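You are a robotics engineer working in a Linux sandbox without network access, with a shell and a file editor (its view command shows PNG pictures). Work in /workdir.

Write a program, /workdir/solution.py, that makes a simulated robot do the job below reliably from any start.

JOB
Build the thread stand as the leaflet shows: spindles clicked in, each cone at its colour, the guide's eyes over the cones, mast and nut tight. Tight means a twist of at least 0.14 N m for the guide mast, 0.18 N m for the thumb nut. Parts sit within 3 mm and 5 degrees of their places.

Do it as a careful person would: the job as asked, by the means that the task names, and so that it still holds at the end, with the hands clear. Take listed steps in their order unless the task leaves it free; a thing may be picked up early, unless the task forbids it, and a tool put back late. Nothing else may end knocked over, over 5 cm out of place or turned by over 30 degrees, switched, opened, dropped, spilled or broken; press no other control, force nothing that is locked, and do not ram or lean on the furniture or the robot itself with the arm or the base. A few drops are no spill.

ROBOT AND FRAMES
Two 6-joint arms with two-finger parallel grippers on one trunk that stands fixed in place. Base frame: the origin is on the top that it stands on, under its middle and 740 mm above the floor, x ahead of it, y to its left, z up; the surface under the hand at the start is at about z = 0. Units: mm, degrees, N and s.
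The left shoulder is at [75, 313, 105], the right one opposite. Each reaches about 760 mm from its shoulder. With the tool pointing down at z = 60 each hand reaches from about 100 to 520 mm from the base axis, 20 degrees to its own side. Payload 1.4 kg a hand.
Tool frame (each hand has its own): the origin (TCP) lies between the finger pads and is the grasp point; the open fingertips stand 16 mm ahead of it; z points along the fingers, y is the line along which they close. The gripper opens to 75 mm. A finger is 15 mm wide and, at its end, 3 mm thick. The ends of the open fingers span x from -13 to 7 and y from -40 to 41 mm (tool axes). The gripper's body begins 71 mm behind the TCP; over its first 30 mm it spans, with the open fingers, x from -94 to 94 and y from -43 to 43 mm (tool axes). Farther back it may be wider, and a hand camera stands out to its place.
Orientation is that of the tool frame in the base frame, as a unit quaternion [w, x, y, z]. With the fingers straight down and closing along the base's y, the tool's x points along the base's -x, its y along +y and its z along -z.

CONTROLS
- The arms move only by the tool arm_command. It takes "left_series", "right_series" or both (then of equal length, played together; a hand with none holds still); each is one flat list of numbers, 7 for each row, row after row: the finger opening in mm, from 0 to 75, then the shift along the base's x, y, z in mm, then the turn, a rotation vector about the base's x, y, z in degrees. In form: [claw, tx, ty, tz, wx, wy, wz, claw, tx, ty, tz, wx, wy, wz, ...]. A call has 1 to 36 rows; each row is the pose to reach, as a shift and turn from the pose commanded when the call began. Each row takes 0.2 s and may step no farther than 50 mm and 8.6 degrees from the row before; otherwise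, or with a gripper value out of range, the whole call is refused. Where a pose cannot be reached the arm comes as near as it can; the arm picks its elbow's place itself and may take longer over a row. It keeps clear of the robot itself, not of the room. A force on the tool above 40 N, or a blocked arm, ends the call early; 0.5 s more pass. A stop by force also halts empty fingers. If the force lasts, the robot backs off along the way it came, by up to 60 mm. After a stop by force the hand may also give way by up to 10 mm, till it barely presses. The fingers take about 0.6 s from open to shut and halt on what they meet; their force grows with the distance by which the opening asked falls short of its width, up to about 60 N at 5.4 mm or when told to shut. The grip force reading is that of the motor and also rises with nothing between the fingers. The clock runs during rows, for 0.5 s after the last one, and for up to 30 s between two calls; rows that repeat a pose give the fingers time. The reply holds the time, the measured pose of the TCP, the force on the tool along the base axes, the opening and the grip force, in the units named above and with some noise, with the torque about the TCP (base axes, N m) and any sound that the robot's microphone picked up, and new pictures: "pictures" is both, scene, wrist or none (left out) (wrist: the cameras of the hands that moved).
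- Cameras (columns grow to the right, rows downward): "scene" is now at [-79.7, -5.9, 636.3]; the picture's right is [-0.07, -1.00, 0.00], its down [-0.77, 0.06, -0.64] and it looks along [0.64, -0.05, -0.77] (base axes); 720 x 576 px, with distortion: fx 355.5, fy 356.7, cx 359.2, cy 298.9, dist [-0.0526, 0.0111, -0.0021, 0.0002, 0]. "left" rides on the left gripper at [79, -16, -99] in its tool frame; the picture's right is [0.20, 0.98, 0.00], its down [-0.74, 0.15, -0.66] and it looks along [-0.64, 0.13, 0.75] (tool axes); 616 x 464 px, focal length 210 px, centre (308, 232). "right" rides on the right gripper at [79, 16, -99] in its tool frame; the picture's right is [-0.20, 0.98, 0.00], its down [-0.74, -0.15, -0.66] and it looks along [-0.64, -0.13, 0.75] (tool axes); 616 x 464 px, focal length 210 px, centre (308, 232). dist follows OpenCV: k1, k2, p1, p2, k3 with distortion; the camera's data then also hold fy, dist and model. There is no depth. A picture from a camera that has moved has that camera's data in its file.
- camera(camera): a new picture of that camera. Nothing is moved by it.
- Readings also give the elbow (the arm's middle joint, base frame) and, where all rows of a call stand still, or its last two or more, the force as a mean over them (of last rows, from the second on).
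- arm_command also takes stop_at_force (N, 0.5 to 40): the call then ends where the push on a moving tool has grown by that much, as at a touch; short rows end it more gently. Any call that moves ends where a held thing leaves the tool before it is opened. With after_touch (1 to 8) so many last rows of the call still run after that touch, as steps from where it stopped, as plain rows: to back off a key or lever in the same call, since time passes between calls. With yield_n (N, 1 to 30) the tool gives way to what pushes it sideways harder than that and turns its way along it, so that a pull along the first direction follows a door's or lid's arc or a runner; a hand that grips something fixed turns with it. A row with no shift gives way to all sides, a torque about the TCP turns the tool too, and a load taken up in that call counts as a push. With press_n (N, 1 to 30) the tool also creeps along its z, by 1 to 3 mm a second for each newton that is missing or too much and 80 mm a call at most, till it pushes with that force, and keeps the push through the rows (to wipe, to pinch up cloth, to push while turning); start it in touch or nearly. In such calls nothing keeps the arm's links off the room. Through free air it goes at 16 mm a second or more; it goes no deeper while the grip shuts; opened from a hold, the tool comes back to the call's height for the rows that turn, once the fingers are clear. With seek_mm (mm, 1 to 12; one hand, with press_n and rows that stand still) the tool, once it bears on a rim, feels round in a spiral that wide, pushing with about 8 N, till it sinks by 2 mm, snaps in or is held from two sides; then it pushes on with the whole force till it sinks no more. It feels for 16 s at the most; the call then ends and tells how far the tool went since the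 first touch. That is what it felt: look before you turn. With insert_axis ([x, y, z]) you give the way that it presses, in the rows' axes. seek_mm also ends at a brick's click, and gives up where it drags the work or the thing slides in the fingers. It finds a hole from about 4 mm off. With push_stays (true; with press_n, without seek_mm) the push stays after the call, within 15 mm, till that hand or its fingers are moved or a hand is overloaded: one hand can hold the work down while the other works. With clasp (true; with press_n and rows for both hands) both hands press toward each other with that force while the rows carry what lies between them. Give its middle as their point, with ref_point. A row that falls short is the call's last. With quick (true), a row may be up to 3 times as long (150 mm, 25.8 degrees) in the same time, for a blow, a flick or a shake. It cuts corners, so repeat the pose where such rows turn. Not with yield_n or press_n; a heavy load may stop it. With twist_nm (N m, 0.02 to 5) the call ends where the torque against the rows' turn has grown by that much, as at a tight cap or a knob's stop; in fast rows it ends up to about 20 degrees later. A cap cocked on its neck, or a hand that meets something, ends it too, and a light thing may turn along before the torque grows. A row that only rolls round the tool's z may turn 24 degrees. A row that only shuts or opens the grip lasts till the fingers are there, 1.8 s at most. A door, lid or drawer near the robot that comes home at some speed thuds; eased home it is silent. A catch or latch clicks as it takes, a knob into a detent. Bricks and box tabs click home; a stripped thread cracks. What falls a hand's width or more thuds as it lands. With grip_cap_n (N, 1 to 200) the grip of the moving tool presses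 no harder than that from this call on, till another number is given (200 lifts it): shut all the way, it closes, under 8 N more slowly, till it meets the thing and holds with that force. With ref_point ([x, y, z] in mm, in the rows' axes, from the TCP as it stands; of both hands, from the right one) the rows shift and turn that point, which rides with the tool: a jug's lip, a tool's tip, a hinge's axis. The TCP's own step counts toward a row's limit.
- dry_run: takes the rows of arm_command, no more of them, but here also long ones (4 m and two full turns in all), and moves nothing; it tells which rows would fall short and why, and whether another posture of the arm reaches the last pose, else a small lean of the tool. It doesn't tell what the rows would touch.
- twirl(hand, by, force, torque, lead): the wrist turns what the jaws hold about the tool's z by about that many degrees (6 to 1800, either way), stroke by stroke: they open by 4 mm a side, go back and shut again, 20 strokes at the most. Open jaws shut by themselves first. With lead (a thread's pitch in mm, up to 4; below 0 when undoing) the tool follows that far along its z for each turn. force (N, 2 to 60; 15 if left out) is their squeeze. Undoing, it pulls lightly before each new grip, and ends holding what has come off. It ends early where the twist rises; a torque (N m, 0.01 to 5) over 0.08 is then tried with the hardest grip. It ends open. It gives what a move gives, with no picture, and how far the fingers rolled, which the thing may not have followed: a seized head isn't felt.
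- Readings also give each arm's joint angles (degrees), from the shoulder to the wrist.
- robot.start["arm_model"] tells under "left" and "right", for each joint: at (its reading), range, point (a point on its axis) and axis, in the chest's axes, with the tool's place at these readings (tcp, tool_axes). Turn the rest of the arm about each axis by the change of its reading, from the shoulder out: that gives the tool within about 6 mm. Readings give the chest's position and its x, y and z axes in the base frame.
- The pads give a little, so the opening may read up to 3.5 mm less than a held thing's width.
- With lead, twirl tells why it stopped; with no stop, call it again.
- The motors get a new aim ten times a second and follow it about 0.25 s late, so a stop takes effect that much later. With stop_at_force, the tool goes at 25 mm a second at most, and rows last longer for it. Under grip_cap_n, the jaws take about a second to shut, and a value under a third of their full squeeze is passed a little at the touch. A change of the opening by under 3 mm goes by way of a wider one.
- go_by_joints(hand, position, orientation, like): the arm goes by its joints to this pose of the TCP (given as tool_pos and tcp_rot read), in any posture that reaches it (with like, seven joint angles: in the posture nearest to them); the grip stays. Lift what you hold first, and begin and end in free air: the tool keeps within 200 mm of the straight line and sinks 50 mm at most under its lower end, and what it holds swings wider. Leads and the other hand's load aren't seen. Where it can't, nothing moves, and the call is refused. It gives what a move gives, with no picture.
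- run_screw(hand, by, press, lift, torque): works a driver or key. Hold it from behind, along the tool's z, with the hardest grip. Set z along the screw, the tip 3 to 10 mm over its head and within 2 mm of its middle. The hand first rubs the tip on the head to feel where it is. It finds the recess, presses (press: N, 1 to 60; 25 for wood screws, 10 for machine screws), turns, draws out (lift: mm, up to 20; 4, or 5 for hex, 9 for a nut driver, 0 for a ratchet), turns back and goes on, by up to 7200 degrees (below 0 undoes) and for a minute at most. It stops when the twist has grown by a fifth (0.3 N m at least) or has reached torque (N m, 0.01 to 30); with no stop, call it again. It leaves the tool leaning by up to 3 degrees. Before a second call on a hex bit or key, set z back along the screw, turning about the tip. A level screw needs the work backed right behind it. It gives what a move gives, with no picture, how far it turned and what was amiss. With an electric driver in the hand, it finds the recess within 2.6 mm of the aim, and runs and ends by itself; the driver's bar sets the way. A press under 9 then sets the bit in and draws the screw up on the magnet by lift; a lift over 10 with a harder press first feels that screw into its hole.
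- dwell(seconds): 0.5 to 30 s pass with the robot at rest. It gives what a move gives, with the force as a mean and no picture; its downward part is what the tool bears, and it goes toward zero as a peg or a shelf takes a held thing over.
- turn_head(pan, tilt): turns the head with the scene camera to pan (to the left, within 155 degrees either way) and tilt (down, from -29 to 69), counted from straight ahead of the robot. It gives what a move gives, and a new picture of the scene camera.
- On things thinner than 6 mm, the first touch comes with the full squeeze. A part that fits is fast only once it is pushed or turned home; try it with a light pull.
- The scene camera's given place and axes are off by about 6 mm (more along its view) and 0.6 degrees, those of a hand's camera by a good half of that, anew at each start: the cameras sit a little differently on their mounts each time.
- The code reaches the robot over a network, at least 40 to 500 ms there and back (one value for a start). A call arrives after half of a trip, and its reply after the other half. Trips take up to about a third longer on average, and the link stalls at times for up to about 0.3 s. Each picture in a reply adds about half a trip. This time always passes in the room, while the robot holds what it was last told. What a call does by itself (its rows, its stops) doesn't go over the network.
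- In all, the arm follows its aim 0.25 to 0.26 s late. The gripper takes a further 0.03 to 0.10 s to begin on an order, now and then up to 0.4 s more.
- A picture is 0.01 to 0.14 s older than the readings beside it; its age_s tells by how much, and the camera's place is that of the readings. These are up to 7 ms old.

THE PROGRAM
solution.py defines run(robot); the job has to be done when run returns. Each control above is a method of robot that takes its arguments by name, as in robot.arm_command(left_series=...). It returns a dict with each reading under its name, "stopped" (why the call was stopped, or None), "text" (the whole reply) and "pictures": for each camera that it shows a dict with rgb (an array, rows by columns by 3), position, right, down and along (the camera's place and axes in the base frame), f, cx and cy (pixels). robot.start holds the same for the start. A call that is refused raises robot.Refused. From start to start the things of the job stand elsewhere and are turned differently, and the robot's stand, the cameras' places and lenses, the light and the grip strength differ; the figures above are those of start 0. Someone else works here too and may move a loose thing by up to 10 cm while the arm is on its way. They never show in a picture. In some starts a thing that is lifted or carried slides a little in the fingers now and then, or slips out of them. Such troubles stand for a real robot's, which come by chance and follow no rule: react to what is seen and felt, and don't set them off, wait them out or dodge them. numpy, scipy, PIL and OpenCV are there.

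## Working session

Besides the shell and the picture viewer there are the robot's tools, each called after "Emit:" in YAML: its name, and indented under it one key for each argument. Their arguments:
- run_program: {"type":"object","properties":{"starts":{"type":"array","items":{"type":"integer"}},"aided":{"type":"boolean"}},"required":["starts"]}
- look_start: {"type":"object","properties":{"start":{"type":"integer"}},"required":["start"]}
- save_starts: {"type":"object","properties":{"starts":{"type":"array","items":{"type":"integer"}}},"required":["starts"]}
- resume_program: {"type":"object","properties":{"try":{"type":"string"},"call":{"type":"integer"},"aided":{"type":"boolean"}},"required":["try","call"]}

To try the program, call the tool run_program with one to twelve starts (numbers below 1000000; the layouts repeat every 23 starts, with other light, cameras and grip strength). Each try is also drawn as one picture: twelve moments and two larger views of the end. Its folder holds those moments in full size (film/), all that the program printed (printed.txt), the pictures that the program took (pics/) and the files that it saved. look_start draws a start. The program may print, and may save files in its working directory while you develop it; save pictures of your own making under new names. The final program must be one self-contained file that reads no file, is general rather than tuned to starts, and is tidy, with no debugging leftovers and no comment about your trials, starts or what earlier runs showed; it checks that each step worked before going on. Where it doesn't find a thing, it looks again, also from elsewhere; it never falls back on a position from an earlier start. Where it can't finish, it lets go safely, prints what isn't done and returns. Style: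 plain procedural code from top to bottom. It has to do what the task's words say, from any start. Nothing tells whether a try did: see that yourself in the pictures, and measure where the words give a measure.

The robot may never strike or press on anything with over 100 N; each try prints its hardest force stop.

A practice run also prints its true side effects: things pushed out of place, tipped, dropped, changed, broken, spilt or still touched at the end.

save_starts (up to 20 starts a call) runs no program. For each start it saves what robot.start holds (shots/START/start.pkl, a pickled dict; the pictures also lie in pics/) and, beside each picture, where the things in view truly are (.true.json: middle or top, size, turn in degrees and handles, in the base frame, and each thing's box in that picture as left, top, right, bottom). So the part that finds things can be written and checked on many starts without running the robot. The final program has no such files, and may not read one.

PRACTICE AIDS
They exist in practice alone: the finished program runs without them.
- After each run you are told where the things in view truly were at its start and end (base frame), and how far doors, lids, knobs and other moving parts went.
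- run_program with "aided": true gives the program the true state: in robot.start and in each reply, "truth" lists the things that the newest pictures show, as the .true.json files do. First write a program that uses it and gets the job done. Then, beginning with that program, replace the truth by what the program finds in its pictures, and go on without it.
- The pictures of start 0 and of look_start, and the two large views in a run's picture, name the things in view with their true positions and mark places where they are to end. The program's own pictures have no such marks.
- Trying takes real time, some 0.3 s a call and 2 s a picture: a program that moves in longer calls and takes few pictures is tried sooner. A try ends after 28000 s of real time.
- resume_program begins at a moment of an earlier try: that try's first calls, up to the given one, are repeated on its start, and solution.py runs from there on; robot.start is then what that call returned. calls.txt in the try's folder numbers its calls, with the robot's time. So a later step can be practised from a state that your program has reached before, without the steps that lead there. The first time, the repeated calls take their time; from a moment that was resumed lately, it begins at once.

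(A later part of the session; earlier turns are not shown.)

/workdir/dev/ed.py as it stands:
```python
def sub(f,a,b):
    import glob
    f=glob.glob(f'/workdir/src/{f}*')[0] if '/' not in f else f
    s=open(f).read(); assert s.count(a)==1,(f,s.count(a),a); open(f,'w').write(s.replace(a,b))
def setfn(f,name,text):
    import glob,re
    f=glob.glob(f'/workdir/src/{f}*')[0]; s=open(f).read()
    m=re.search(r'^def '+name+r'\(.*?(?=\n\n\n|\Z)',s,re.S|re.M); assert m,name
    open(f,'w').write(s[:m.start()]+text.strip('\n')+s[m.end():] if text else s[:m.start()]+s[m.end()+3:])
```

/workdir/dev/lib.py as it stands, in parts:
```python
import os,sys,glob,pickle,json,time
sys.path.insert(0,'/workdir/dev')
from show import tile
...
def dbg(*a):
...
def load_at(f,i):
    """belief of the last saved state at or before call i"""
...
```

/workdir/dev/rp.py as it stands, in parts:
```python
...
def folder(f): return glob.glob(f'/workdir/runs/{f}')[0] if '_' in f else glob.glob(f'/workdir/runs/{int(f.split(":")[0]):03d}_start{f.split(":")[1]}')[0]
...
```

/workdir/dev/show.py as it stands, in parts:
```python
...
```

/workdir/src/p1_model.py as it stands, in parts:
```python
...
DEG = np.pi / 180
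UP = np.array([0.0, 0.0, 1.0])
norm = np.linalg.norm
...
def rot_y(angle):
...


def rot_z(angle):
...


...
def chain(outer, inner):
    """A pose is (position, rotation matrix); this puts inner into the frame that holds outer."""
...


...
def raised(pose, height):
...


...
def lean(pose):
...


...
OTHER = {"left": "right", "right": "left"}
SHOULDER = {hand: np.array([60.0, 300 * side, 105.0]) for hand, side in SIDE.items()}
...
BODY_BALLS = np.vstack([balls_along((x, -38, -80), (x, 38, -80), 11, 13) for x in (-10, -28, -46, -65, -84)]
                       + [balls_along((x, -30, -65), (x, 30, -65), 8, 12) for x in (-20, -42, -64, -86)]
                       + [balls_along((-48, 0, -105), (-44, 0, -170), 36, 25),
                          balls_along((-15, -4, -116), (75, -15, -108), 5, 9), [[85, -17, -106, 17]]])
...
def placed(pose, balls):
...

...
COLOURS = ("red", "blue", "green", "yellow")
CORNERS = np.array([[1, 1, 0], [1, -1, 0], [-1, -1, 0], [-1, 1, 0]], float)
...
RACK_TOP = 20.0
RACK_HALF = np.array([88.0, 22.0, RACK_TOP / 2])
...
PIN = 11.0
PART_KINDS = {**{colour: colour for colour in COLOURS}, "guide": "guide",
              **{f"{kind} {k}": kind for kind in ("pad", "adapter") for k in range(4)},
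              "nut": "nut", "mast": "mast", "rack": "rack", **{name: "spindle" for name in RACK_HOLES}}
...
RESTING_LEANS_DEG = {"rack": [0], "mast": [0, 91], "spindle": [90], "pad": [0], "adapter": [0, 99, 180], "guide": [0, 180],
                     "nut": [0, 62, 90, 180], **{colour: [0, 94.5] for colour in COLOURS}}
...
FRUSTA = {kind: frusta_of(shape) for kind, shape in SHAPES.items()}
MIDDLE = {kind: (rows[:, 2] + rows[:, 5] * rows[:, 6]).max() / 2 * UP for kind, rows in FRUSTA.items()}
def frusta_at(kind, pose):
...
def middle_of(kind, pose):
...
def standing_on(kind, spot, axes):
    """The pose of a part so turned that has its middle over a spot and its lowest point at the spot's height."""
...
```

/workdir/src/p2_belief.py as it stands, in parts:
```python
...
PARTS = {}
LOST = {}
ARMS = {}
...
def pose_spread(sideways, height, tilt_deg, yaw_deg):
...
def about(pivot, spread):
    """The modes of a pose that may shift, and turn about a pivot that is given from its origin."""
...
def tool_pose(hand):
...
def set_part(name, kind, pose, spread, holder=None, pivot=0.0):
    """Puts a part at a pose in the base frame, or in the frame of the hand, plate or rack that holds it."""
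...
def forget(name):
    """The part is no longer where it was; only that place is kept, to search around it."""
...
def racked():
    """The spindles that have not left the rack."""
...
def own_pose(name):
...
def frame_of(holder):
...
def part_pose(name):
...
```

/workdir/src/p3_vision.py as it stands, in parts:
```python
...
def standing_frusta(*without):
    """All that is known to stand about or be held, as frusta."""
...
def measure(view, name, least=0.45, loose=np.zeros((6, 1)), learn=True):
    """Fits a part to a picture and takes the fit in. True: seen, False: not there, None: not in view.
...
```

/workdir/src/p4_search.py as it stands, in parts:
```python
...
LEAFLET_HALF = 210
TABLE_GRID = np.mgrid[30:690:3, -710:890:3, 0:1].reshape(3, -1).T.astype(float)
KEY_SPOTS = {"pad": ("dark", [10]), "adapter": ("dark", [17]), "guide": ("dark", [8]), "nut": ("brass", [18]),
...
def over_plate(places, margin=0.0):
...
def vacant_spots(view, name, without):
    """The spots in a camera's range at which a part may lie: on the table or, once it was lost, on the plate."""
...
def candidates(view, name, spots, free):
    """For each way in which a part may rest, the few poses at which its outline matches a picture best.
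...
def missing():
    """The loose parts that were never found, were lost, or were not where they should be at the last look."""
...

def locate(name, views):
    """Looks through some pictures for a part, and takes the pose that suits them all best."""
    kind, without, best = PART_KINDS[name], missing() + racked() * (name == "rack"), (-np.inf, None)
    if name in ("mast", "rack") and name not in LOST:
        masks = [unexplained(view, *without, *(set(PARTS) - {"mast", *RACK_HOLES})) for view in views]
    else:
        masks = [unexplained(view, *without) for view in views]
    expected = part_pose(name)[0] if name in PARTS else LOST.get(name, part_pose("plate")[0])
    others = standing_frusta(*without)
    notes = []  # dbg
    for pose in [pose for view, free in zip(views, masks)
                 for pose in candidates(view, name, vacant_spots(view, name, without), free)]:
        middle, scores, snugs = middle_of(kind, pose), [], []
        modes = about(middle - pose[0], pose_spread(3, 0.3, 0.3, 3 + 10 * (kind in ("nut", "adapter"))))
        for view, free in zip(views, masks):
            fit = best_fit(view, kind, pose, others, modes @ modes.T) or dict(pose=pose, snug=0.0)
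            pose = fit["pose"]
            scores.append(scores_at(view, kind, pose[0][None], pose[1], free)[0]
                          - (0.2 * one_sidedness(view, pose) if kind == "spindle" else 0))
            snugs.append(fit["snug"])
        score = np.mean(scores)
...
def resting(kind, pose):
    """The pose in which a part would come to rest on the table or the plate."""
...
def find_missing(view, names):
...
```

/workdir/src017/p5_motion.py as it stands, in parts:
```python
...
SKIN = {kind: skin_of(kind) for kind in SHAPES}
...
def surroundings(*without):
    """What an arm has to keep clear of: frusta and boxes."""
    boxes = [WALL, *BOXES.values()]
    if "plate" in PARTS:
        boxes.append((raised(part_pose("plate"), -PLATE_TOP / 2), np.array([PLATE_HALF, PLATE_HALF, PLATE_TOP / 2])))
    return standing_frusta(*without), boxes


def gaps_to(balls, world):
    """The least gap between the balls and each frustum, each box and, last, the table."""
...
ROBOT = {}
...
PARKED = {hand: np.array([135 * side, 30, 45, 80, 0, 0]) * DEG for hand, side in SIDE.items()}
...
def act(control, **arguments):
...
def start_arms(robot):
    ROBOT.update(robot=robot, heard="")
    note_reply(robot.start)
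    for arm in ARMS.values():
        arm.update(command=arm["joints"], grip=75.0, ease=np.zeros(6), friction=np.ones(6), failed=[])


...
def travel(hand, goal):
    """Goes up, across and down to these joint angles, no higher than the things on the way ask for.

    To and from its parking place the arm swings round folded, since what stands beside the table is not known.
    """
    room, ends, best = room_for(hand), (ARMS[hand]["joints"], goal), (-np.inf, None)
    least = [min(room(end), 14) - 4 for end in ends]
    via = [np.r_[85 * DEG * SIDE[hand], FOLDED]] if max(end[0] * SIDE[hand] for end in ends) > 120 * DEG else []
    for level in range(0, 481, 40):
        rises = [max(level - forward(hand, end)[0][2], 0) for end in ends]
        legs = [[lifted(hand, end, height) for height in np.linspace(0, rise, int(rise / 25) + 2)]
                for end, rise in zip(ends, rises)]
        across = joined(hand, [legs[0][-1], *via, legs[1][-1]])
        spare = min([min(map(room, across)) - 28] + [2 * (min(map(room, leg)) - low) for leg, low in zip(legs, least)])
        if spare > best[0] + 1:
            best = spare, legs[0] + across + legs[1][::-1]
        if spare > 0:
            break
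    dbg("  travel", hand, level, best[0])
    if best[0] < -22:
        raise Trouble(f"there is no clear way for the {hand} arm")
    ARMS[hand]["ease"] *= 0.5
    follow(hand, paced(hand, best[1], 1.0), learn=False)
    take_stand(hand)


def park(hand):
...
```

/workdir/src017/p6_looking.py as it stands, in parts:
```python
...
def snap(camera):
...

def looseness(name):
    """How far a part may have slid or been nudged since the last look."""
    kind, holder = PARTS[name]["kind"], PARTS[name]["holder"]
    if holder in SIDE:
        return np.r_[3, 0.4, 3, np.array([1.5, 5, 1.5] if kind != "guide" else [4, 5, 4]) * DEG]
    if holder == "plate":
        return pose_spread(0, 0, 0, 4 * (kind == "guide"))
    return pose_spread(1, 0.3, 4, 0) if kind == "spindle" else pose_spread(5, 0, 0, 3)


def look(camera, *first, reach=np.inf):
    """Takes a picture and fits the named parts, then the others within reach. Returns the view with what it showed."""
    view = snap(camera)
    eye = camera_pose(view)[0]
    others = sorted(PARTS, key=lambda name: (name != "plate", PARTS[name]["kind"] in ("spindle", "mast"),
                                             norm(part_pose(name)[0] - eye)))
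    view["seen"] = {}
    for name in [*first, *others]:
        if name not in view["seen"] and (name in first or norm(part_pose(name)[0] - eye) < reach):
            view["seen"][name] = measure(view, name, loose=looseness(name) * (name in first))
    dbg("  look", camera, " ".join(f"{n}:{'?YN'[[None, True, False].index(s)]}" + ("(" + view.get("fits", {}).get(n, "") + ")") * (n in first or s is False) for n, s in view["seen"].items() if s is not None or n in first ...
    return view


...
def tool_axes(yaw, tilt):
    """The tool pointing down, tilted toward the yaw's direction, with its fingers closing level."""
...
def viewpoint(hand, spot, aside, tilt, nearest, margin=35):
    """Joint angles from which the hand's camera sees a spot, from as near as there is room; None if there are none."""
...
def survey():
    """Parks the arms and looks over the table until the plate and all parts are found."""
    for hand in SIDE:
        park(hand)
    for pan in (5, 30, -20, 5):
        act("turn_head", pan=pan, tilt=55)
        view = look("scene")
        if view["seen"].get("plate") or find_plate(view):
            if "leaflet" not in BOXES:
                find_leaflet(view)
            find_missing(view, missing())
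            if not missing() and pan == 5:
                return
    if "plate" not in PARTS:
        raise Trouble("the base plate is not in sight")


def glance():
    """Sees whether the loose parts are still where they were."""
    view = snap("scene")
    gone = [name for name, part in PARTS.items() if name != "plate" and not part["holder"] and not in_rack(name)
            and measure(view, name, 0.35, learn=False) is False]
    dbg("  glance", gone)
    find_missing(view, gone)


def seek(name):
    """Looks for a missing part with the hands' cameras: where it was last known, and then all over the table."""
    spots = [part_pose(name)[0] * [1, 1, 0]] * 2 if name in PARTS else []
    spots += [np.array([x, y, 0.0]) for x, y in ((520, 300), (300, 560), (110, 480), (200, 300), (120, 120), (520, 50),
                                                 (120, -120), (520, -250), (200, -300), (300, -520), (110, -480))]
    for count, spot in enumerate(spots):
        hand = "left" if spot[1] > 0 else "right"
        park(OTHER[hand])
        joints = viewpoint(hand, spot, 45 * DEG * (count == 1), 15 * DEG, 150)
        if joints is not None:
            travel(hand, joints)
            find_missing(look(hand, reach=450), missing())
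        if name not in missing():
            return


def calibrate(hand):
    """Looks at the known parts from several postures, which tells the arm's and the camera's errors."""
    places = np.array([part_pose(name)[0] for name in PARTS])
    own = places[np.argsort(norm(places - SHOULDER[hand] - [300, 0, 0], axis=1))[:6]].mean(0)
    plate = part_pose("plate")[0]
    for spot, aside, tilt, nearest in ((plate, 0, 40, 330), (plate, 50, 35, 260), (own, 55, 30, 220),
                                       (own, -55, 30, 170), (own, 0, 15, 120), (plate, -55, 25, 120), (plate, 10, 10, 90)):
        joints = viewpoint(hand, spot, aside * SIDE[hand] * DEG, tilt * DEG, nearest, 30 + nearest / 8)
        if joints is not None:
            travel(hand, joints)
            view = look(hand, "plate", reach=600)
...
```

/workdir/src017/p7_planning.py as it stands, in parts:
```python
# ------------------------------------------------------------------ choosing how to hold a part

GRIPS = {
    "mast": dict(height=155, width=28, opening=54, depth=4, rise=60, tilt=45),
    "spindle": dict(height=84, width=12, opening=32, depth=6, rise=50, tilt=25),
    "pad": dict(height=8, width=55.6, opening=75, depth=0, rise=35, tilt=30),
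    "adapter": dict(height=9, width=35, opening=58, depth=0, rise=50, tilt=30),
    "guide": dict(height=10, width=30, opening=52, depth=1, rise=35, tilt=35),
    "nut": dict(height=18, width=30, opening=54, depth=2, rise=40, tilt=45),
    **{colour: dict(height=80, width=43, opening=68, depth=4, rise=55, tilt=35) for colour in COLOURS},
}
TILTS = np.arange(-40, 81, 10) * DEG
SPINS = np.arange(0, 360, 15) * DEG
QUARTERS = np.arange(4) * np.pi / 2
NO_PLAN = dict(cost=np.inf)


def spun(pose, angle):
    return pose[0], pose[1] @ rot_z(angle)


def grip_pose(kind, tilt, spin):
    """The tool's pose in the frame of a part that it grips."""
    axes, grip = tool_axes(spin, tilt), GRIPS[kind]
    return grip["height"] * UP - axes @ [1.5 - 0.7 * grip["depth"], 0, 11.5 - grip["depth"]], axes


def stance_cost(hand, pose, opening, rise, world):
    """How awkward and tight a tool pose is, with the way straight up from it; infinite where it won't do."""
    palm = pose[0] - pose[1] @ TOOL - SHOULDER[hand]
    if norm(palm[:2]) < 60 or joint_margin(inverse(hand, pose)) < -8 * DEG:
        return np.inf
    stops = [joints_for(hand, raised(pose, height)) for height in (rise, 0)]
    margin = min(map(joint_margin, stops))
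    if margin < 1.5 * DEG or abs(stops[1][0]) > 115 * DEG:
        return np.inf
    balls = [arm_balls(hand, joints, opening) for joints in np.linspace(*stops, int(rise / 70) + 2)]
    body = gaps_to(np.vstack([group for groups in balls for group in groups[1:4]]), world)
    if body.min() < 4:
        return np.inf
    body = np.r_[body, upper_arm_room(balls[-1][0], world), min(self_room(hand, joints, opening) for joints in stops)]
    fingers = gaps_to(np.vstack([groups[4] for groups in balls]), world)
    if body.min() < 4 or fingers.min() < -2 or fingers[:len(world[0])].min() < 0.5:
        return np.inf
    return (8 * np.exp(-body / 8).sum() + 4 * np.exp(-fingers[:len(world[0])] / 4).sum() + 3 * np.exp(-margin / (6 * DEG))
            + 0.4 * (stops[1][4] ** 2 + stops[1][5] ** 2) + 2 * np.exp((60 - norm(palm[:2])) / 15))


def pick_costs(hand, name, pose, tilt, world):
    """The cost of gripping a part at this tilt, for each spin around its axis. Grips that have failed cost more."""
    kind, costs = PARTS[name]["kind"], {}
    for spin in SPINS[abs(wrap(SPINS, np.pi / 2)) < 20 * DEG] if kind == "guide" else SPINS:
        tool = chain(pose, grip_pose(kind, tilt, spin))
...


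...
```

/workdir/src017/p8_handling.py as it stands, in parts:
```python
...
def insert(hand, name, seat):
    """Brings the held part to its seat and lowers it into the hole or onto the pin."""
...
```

```bash
cd /workdir/dev; cat > /tmp/e5.py <<'E'
import sys; sys.path.insert(0,'/workdir/dev')
from ed import *
sub('p4','np.mgrid[30:690:3, -710:890:3, 0:1]','np.mgrid[30:690:3, -670:860:3, 0:1]')
sub('p5','''    return standing_frusta(*without), boxes''','''    if "rack" in PARTS:
        boxes.append((raised(part_pose("rack"), -RACK_TOP / 2), RACK_HALF))
    return standing_frusta("rack", *without), boxes''')
sub('p5','''    for level in range(0, 481, 40):''','''    for level in range(240 if set(missing()) & {"mast", "rack", *COLOURS} else 0, 481, 40):''')
sub('p5','''no higher than the things on the way ask for.
''','''no higher than the things on the way ask for, or a tall one that is missing.
''')
sub('p5','ROBOT.update(robot=robot, heard="")','ROBOT.update(robot=robot, heard="", pan=None)')

setfn('p6','looseness','''
def looseness(name):
    """The modes in which a part may have slid or been nudged since the last look."""
    kind, holder, (place, axes) = PARTS[name]["kind"], PARTS[name]["holder"], own_pose(name)
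    if holder in SIDE:
        swing, roll = 0.5 if kind == "spindle" and name not in LOST else 5, 4 if kind == "guide" else 0.5
        return np.c_[about(8 * UP - place, np.r_[0.7, 0.2, 0.7, np.array([roll, swing, roll]) * DEG]),
                     np.r_[4 * UP @ tool_pose(holder)[1], 0, 0, 0]]
    if holder:
        return about(PIN * UP, pose_spread(0, 0, 3 * (holder == "rack"), 4 * (kind == "guide")))
    return about(axes @ MIDDLE[kind], pose_spread(5, 0, 0, 4))
''')
sub('p6','''    others = sorted(PARTS, key=lambda name: (name != "plate", PARTS[name]["kind"] in ("spindle", "mast"),
                                             norm(part_pose(name)[0] - eye)))''','''    others = sorted((name for name in PARTS if name not in racked()), key=lambda name: (
        name != "plate", PARTS[name]["kind"] in ("spindle", "mast", "rack"), norm(part_pose(name)[0] - eye)))''')
sub('p6','''        act("turn_head", pan=pan, tilt=55)
''','''        if pan != ROBOT["pan"]:
            act("turn_head", pan=pan, tilt=55)
            ROBOT["pan"] = pan
''')
setfn('p6','glance','''
def glance():
    """Sees whether the loose parts are still where they were."""
    view = snap("scene")
    gone = [name for name, part in PARTS.items() if name != "plate" and not part["holder"]
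            and measure(view, name, 0.35, learn=False) is False]
    dbg("  glance", gone)
    find_missing(view, gone)


def look_at(spot, aside, nearest, *first):
    """Looks at a spot with the nearer hand's camera, or else with the other's. Returns the view, or None."""
    for hand in sorted(SIDE, key=lambda hand: abs(norm(spot - SHOULDER[hand]) - 330)):
        park(OTHER[hand])
        ARMS[hand]["grip"] = 75.0
        for tilt in (15, 35):
            joints = viewpoint(hand, spot, aside * DEG, tilt * DEG, nearest, 20 + nearest / 10)
            if joints is not None:
                travel(hand, joints)
                return look(hand, *first, reach=2 * nearest + 150)
    return None


def examine(name):
    """Looks from several sides at a part that has turned up again, to tell for sure how it lies."""
    spot = middle_of(PARTS[name]["kind"], part_pose(name))
    views = list(filter(None, (look_at(spot, aside, 50) for aside in (-50, 50, 0))))
    forget(name)
    if views:
        locate(name, views, 70)
    if name in PARTS:
        PARTS[name]["unsure"] = False
    else:
        EMPTY_SPOTS.append(spot)
''')
setfn('p6','seek','''
def seek(names):
    """Looks with the hands' cameras till these parts are found: where they were last known, and then all over the table."""
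    spots = [part_pose(name)[0] if name in PARTS else LOST[name] for name in names if name in PARTS or name in LOST]
    spots += [np.array([x, y, 0.0]) for x, y in ((210, 300), (130, 490), (130, 110), (520, 330), (130, -110), (210, -300),
                                                 (130, -490), (520, 50), (330, 580), (520, -250), (330, -520))]
    for spot in spots:
        view = look_at(spot, 0, 130) if set(names) & set(missing()) else None
        if view:
            find_missing(view, missing())
''')
sub('p4','def locate(name, views):\n    """Looks through some pictures for a part, and takes the pose that suits them all best."""',
 'def locate(name, views, radius=np.inf):\n    """Looks through some pictures for a part, around where it is expected, and takes the pose that suits them best."""')
sub('p4','''    for pose in [pose for view, free in zip(views, masks)
                 for pose in candidates(view, name, vacant_spots(view, name, without), free)]:
''','''    spots = vacant_spots(views[0], name, without)
    spots = spots[norm(spots - expected, axis=1) < radius + MIDDLE[kind][2]]
    for pose in [pose for view, free in zip(views, masks) for pose in candidates(view, name, spots, free)]:
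''')

s=open('/workdir/src/p7_planning.py').read()
stance=s[s.index('def stance_cost'):s.index('def pick_costs')]
stance=stance.replace('''    return (8 * np.exp''','''    failures = sum(norm(place - pose[0]) < 15 and norm(axes - pose[1]) < 0.5 for place, axes in ARMS[hand]["failed"])
    return (8 * np.exp''').replace('/ 15))','/ 15) + 2 * failures)').replace('''infinite where it won't do."""''','''infinite where it won't do.

    A pose at which a grip has failed before costs more.
    """''')
open('/workdir/src/p7_planning.py','w').write('''# ------------------------------------------------------------------ choosing how to hold a part

GRIPS = {
    "mast": dict(height=155, width=28, opening=54, depth=4, rise=60, tilt=45),
    "spindle": dict(height=84, width=12, opening=34, depth=6, rise=50, tilt=25),
    "pad": dict(height=8, width=56, opening=75, depth=0, rise=35, tilt=30),
    "adapter": dict(height=9, width=35, opening=58, depth=0, rise=50, tilt=30),
    "guide": dict(height=10, width=31.5, opening=52, depth=1, rise=35, tilt=35),
    "nut": dict(height=18, width=30, opening=54, depth=2, rise=40, tilt=45),
    **{colour: dict(height=80, width=44, opening=68, depth=4, rise=55, tilt=35) for colour in COLOURS},
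}
RELEASE_LEANS_DEG = {"mast": [0, 91], "spindle": [90, 60], "pad": [0], "adapter": [0, 99], "guide": [0, 55],
                     "nut": [0, 90, 102], **{colour: [0, 94.5] for colour in COLOURS}}
SPINS = np.arange(0, 360, 15) * DEG
QUARTERS = np.arange(4) * np.pi / 2
NO_PLAN = dict(cost=np.inf)


def spun(pose, angle):
    return pose[0], pose[1] @ rot_z(angle)


def fallen(name):
    return lean(part_pose(name)) > 30 * DEG


def grips_for(kind, all_round=False):
    """Poses of the tool in the frame of a part that it grips, each with what speaks against it.

    For a part that has fallen over they go all round it, and there are shallower ones.
    """
    usual, found = GRIPS[kind], []
    for tilt in range(-180, 180, 5) if all_round else range(-40, 81, 10):
        for depth in {usual["depth"], 0} if all_round and kind in ("spindle", "nut") else [usual["depth"]]:
            for spin in (-15, 0, 15) if kind == "guide" else [0]:
                axes = tool_axes(spin * DEG, tilt * DEG)
                grip = usual["height"] * UP - axes @ [1.5 - 0.7 * depth, 0, 11.5 - depth], axes
                if gaps_to(placed(grip, BODY_BALLS), (FRUSTA[kind], []))[:-1].min() > 4:
                    found.append((grip, min(((tilt - usual["tilt"]) / 30) ** 2, 5) + 0.3 * (usual["depth"] - depth)))
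    return found


'''+stance+'''def best_spin(hand, pose, grip, spins, opening, rise, world):
    """The cheapest stance at a part in this pose, of those spun round its axis in which the fingers close level: cost and spin."""
    tools = [(chain(spun(pose, spin), grip), spin) for spin in spins]
    return min([(stance_cost(hand, tool, opening, rise, world) + 10 * abs(tool[1][2, 1]), spin) for tool, spin in tools
                if abs(tool[1][2, 1]) < 0.15 and tool[1][2, 2] < 0.1], default=(np.inf, 0.0))


def seat_on(base, place, entry=0.0, stop=0.0, axes=np.eye(3)):
    """A place on the plate or, with None, the table. A part meets its pin or hole at the height entry and is let go at stop."""
    return dict(base=base, pose=(np.array(place, float), axes), entry=entry, stop=stop)


def seat_pose(seat, height=0.0, spin=0.0):
    return raised(spun(chain(frame_of(seat["base"]), seat["pose"]), spin), height)


def place_cost(hand, kind, grip, seat, world):
    """The cost of setting a part that is so gripped on a seat, and the spin that the part is to have there."""
    return best_spin(hand, seat_pose(seat, seat["stop"]), grip, QUARTERS if kind == "guide" and seat["base"] else SPINS,
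                     GRIPS[kind]["width"] + 14, max(seat["entry"] - seat["stop"] + 15, GRIPS[kind]["rise"] - 10), world)


def endings(kind, seat, grips, world):
    """For each hand and grip, the plan to set a part that is already so held on a seat."""
    return [dict(hand=hand, grip=grip, seat=seat,
                 cost=against * (1 if seat["base"] else 0.2) + place_cost(hand, kind, grip, seat, world)[0])
            for hand in SIDE for grip, against in grips]


def best_pick(name, pose, plans, world, best=NO_PLAN):
    """The cheapest of these plans once the part's being picked up at a pose is counted in, if it beats the best so far."""
    kind = PARTS[name]["kind"]
    for plan in sorted(plans, key=lambda plan: plan["cost"]):
        if plan["cost"] < best["cost"]:
            cost, spin = best_spin(plan["hand"], pose, plan["grip"], QUARTERS if kind == "guide" else SPINS,
                                   GRIPS[kind]["opening"], GRIPS[kind]["rise"], world)
            if plan["cost"] + cost < best["cost"]:
                best = dict(plan, name=name, cost=plan["cost"] + cost, grip=chain((np.zeros(3), rot_z(spin)), plan["grip"]))
    return best


def stopovers(name, leans_deg, *near):
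    """Seats at some roomy spots on the table, well apart, the nearest to these points first."""
    kind, world = PARTS[name]["kind"], surroundings(name)
    size = max(norm(SKIN[kind][:, :2], axis=1).max(), MIDDLE[kind][2] * any(leans_deg))
    grid, spots = np.mgrid[130:480:20, -440:560:20, 0:1].reshape(3, -1).T.astype(float), []
    room = np.array([gaps_to(np.r_[place + 5 * UP, size][None], world)[:-1].min() for place in grid])
    reach = np.min([norm((grid - SHOULDER[hand])[:, :2], axis=1) for hand in SIDE], 0)
    rank = sum(norm(grid - point, axis=1) for point in near) + 8 * np.maximum(70 - room, 0) + 3 * np.maximum(250 - reach, 0)
    for index in np.argsort(rank):
        if room[index] > 22 and all(norm(grid[index] - spot) > 100 for spot in spots):
            spots.append(grid[index])
    poses = [standing_on(kind, spot, rot_z(yaw * DEG) @ rot_y(lean_deg * DEG)) for lean_deg in leans_deg
             for spot in spots[:4 if lean_deg else 7] for yaw in range(0, 360, 60 if lean_deg else 360)]
    return [seat_on(None, place, axes=axes) for place, axes in poses]


def relay(name, seat, grips, best):
    """The first move of the cheapest way to a seat by up to three stopovers, if that beats the best plan so far."""
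    kind, pose, world = PARTS[name]["kind"], part_pose(name), surroundings(name)
    leans_deg = RELEASE_LEANS_DEG[kind][:None if fallen(name) or kind == "spindle" else 1]
    stops, onward = stopovers(name, leans_deg, pose[0], seat_pose(seat)[0]), endings(kind, seat, grips, world)
    for count in range(3):
        if best["cost"] < 9 + 10 * count:
            break
        plans = onward
        for stop in stops:
            rest = resting(kind, stop["pose"])
            cost = best_pick(name, rest, plans, world, best)["cost"] + 4 + 10 * abs(lean(rest) - lean(stop["pose"]))
            if cost < best["cost"]:
                stop["endings"] = stop.get("endings") or endings(kind, stop, grips, world)
                onward = [dict(new, cost=new["cost"] + cost) if new["cost"] + cost < old["cost"] else old
                          for old, new in zip(onward, stop["endings"])]
        best = best_pick(name, pose, onward, world, best)
    return best


def next_move(names, seat):
    """The plan for one of these like parts: straight to the seat, or first to a handier place or posture on the table."""
    kind, best = PARTS[names[0]]["kind"], NO_PLAN
    grips = grips_for(kind, any(map(fallen, names)))
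    plans = endings(kind, seat, grips, surroundings(*names[:len(names) == 1]))
    for name in names:
        best = best_pick(name, part_pose(name), plans, surroundings(name), best)
    for count, name in enumerate(names):
        if best["cost"] > 9 + 6 * count:
            best = relay(name, seat, grips_for(kind, fallen(name) or kind == "spindle"), best)
    return best


def hardest_first(seats):
    """Orders pairs of kind and seat so that the ones which their neighbours would hinder most come first."""
    frusta, boxes = surroundings()

    def cost(kind, seat):
        world = np.vstack([frusta_at(other, seat_pose(place)) for other, place in seats if place is not seat] + [frusta]), boxes
        return min(plan["cost"] for plan in endings(kind, seat, grips_for(kind), world))
    return sorted(seats, key=lambda pair: -cost(*pair)) if len(seats) > 1 else seats


''')
E
python3 /tmp/e5.py
cat > t7.py <<'E'
"""offline planning: t7.py RUN:START [fall]"""
exec(open('lib.py').read())
I=np.eye(3)
def load(f):
    import rp
    load_at(f,min(int(x.split('_')[-1][:-4]) for x in glob.glob(rp.folder(f)+'/state_*.pkl')))
    for h in SIDE: ARMS[h].update(joints=PARKED[h],grip=75,failed=[])
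def tl(p): return f"{p['hand'][0].upper()}{np.arctan2(-p['grip'][1][2,0],-p['grip'][1][2,2])/DEG:.0f}/{p['cost']:.0f}" if 'grip' in p else 'NONE'
if __name__=='__main__':
  rng=np.random.default_rng(int(os.environ.get('SEED',0)))
  for i in sys.argv[1:]:
    load(i)
    steps=[[('mast',seat_on('plate',[0,0,0],13))]]+[[(k or COLOURS[c],seat_on('plate',56*CORNERS[c]+z*UP,d,s)) for c in range(4)] for k,z,d,s in (('spindle',-11,11,0),('pad',0,95,32),('adapter',10,85,22),(None,10,85,0))]+[[('guide',seat_on('plate',[0,0,165],26))],[('nut',seat_on('plate',[0,0,181],10))]]
    o=[];t0=time.time()
    for step in steps:
      victim=rng.integers(len(step))
      for j,(k,seat) in enumerate(hardest_first(step)):
        names=[n for n in PARTS if PARTS[n]['kind']==k and PARTS[n]['holder']!='plate']; t=time.time()
        if not names: set_part(next(n for n in PART_KINDS if PART_KINDS[n]==k and n not in PARTS),k,seat['pose'],pose_spread(1,1,1,1),'plate'); continue
        s=k[:2]+':'
        if os.environ.get('FALL') and j==victim and k!='pad':
            names=names[:1]; n=names[0]; a=rng.choice([x for x in RESTING_LEANS_DEG[k] if x]); p0=part_pose(n)[0]
            for _ in range(200):
                u=rng.random(); sp=(p0*u+(1-u)*seat_pose(seat)[0]+rng.normal(0,40,3))*[1,1,0]; y=rng.uniform(0,360); P=standing_on(k,sp+17*over_plate(sp)*UP,rot_z(y*DEG)@rot_y(a*DEG))
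                if gaps_to(placed(P,SKIN[k]),surroundings(n))[:-1].min()>-1: break
            set_part(n,k,P,pose_spread(1,1,1,1)); s+=f"fell{a}@{sp[:2].round()}{'P'*int(over_plate(sp))}y{y:.0f} "
        for _ in range(5):
            p=next_move(names,seat); s+=tl(p)
            if 'grip' not in p or p['seat'] is seat: break
            s+=f">{middle_of(k,p['seat']['pose'])[:2]}l{lean(p['seat']['pose'])/DEG:.0f} "; set_part(p['name'],k,resting(k,p['seat']['pose']),pose_spread(1,1,1,1))
        if 'grip' not in p: s+=str(part_pose(names[0])[0][:2].round())
        if os.environ.get('ALL') or 'NONE' in s or '>' in s or 'fell' in s or p['cost']>6: o.append(s+f" ({time.time()-t:.0f}s);")
        set_part(p.get('name',names[0]),k,seat['pose'],pose_spread(1,1,1,1),'plate')
    print(i,*o,round(time.time()-t0),flush=True)
E
export OMP_NUM_THREADS=1 OPENBLAS_NUM_THREADS=1; python3 t7.py 17:47 17:48 17:49 17:52 17:59 17:68 & FALL=1 timeout 500 python3 t7.py 17:47 17:55; wait
```

```text
17:47 ad:L-30/7 (0s); 9
17:48 ad:L-10/9>[130.  60.]l0 R40/1 (3s); 12
17:49 pa:L-30/7 (0s); 9
17:52 9
17:59 ad:L10/6 (0s); 7
17:68 8
17:47 ma:fell91@[ 254. -341.]y337 R110/8>[ 230. -440.]l91 R65/1 (3s); sp:fell90@[316. -18.]Py63 R135/16>[ 270. -440.]l90 R70/6 (10s); ad:fell180@[373. 272.]y45 NONE[373. 272.] (6s); ad:L-30/7 (0s); re:fell94.5@[ 406. -128.]y49 NONE[ 371. -167.] (9s); gu:fell180@[225. -84.]y320 NONE[225. -84.] (18s); nu:fell180@[ 356. -346.]y214 R-140/12>[ 350. -300.]l102 R70/2 (18s); 71
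17:55 ma:fell91@[393. -72.]Py316 R90/4 (0s); sp:fell90@[450.  16.]Py83 L-55/13 (4s); ad:fell99@[366. 211.]y108 L-55/8 (1s); gr:fell94.5@[ 550. -245.]y358 R135/9>[310. 180.]l94 L70/3 (8s); gu:fell180@[ 309. -247.]y191 NONE[ 309. -247.] (18s); nu:fell180@[ 267. -424.]y336 R-140/11>[ 290. -400.]l102 R60/1 (19s); 57
```

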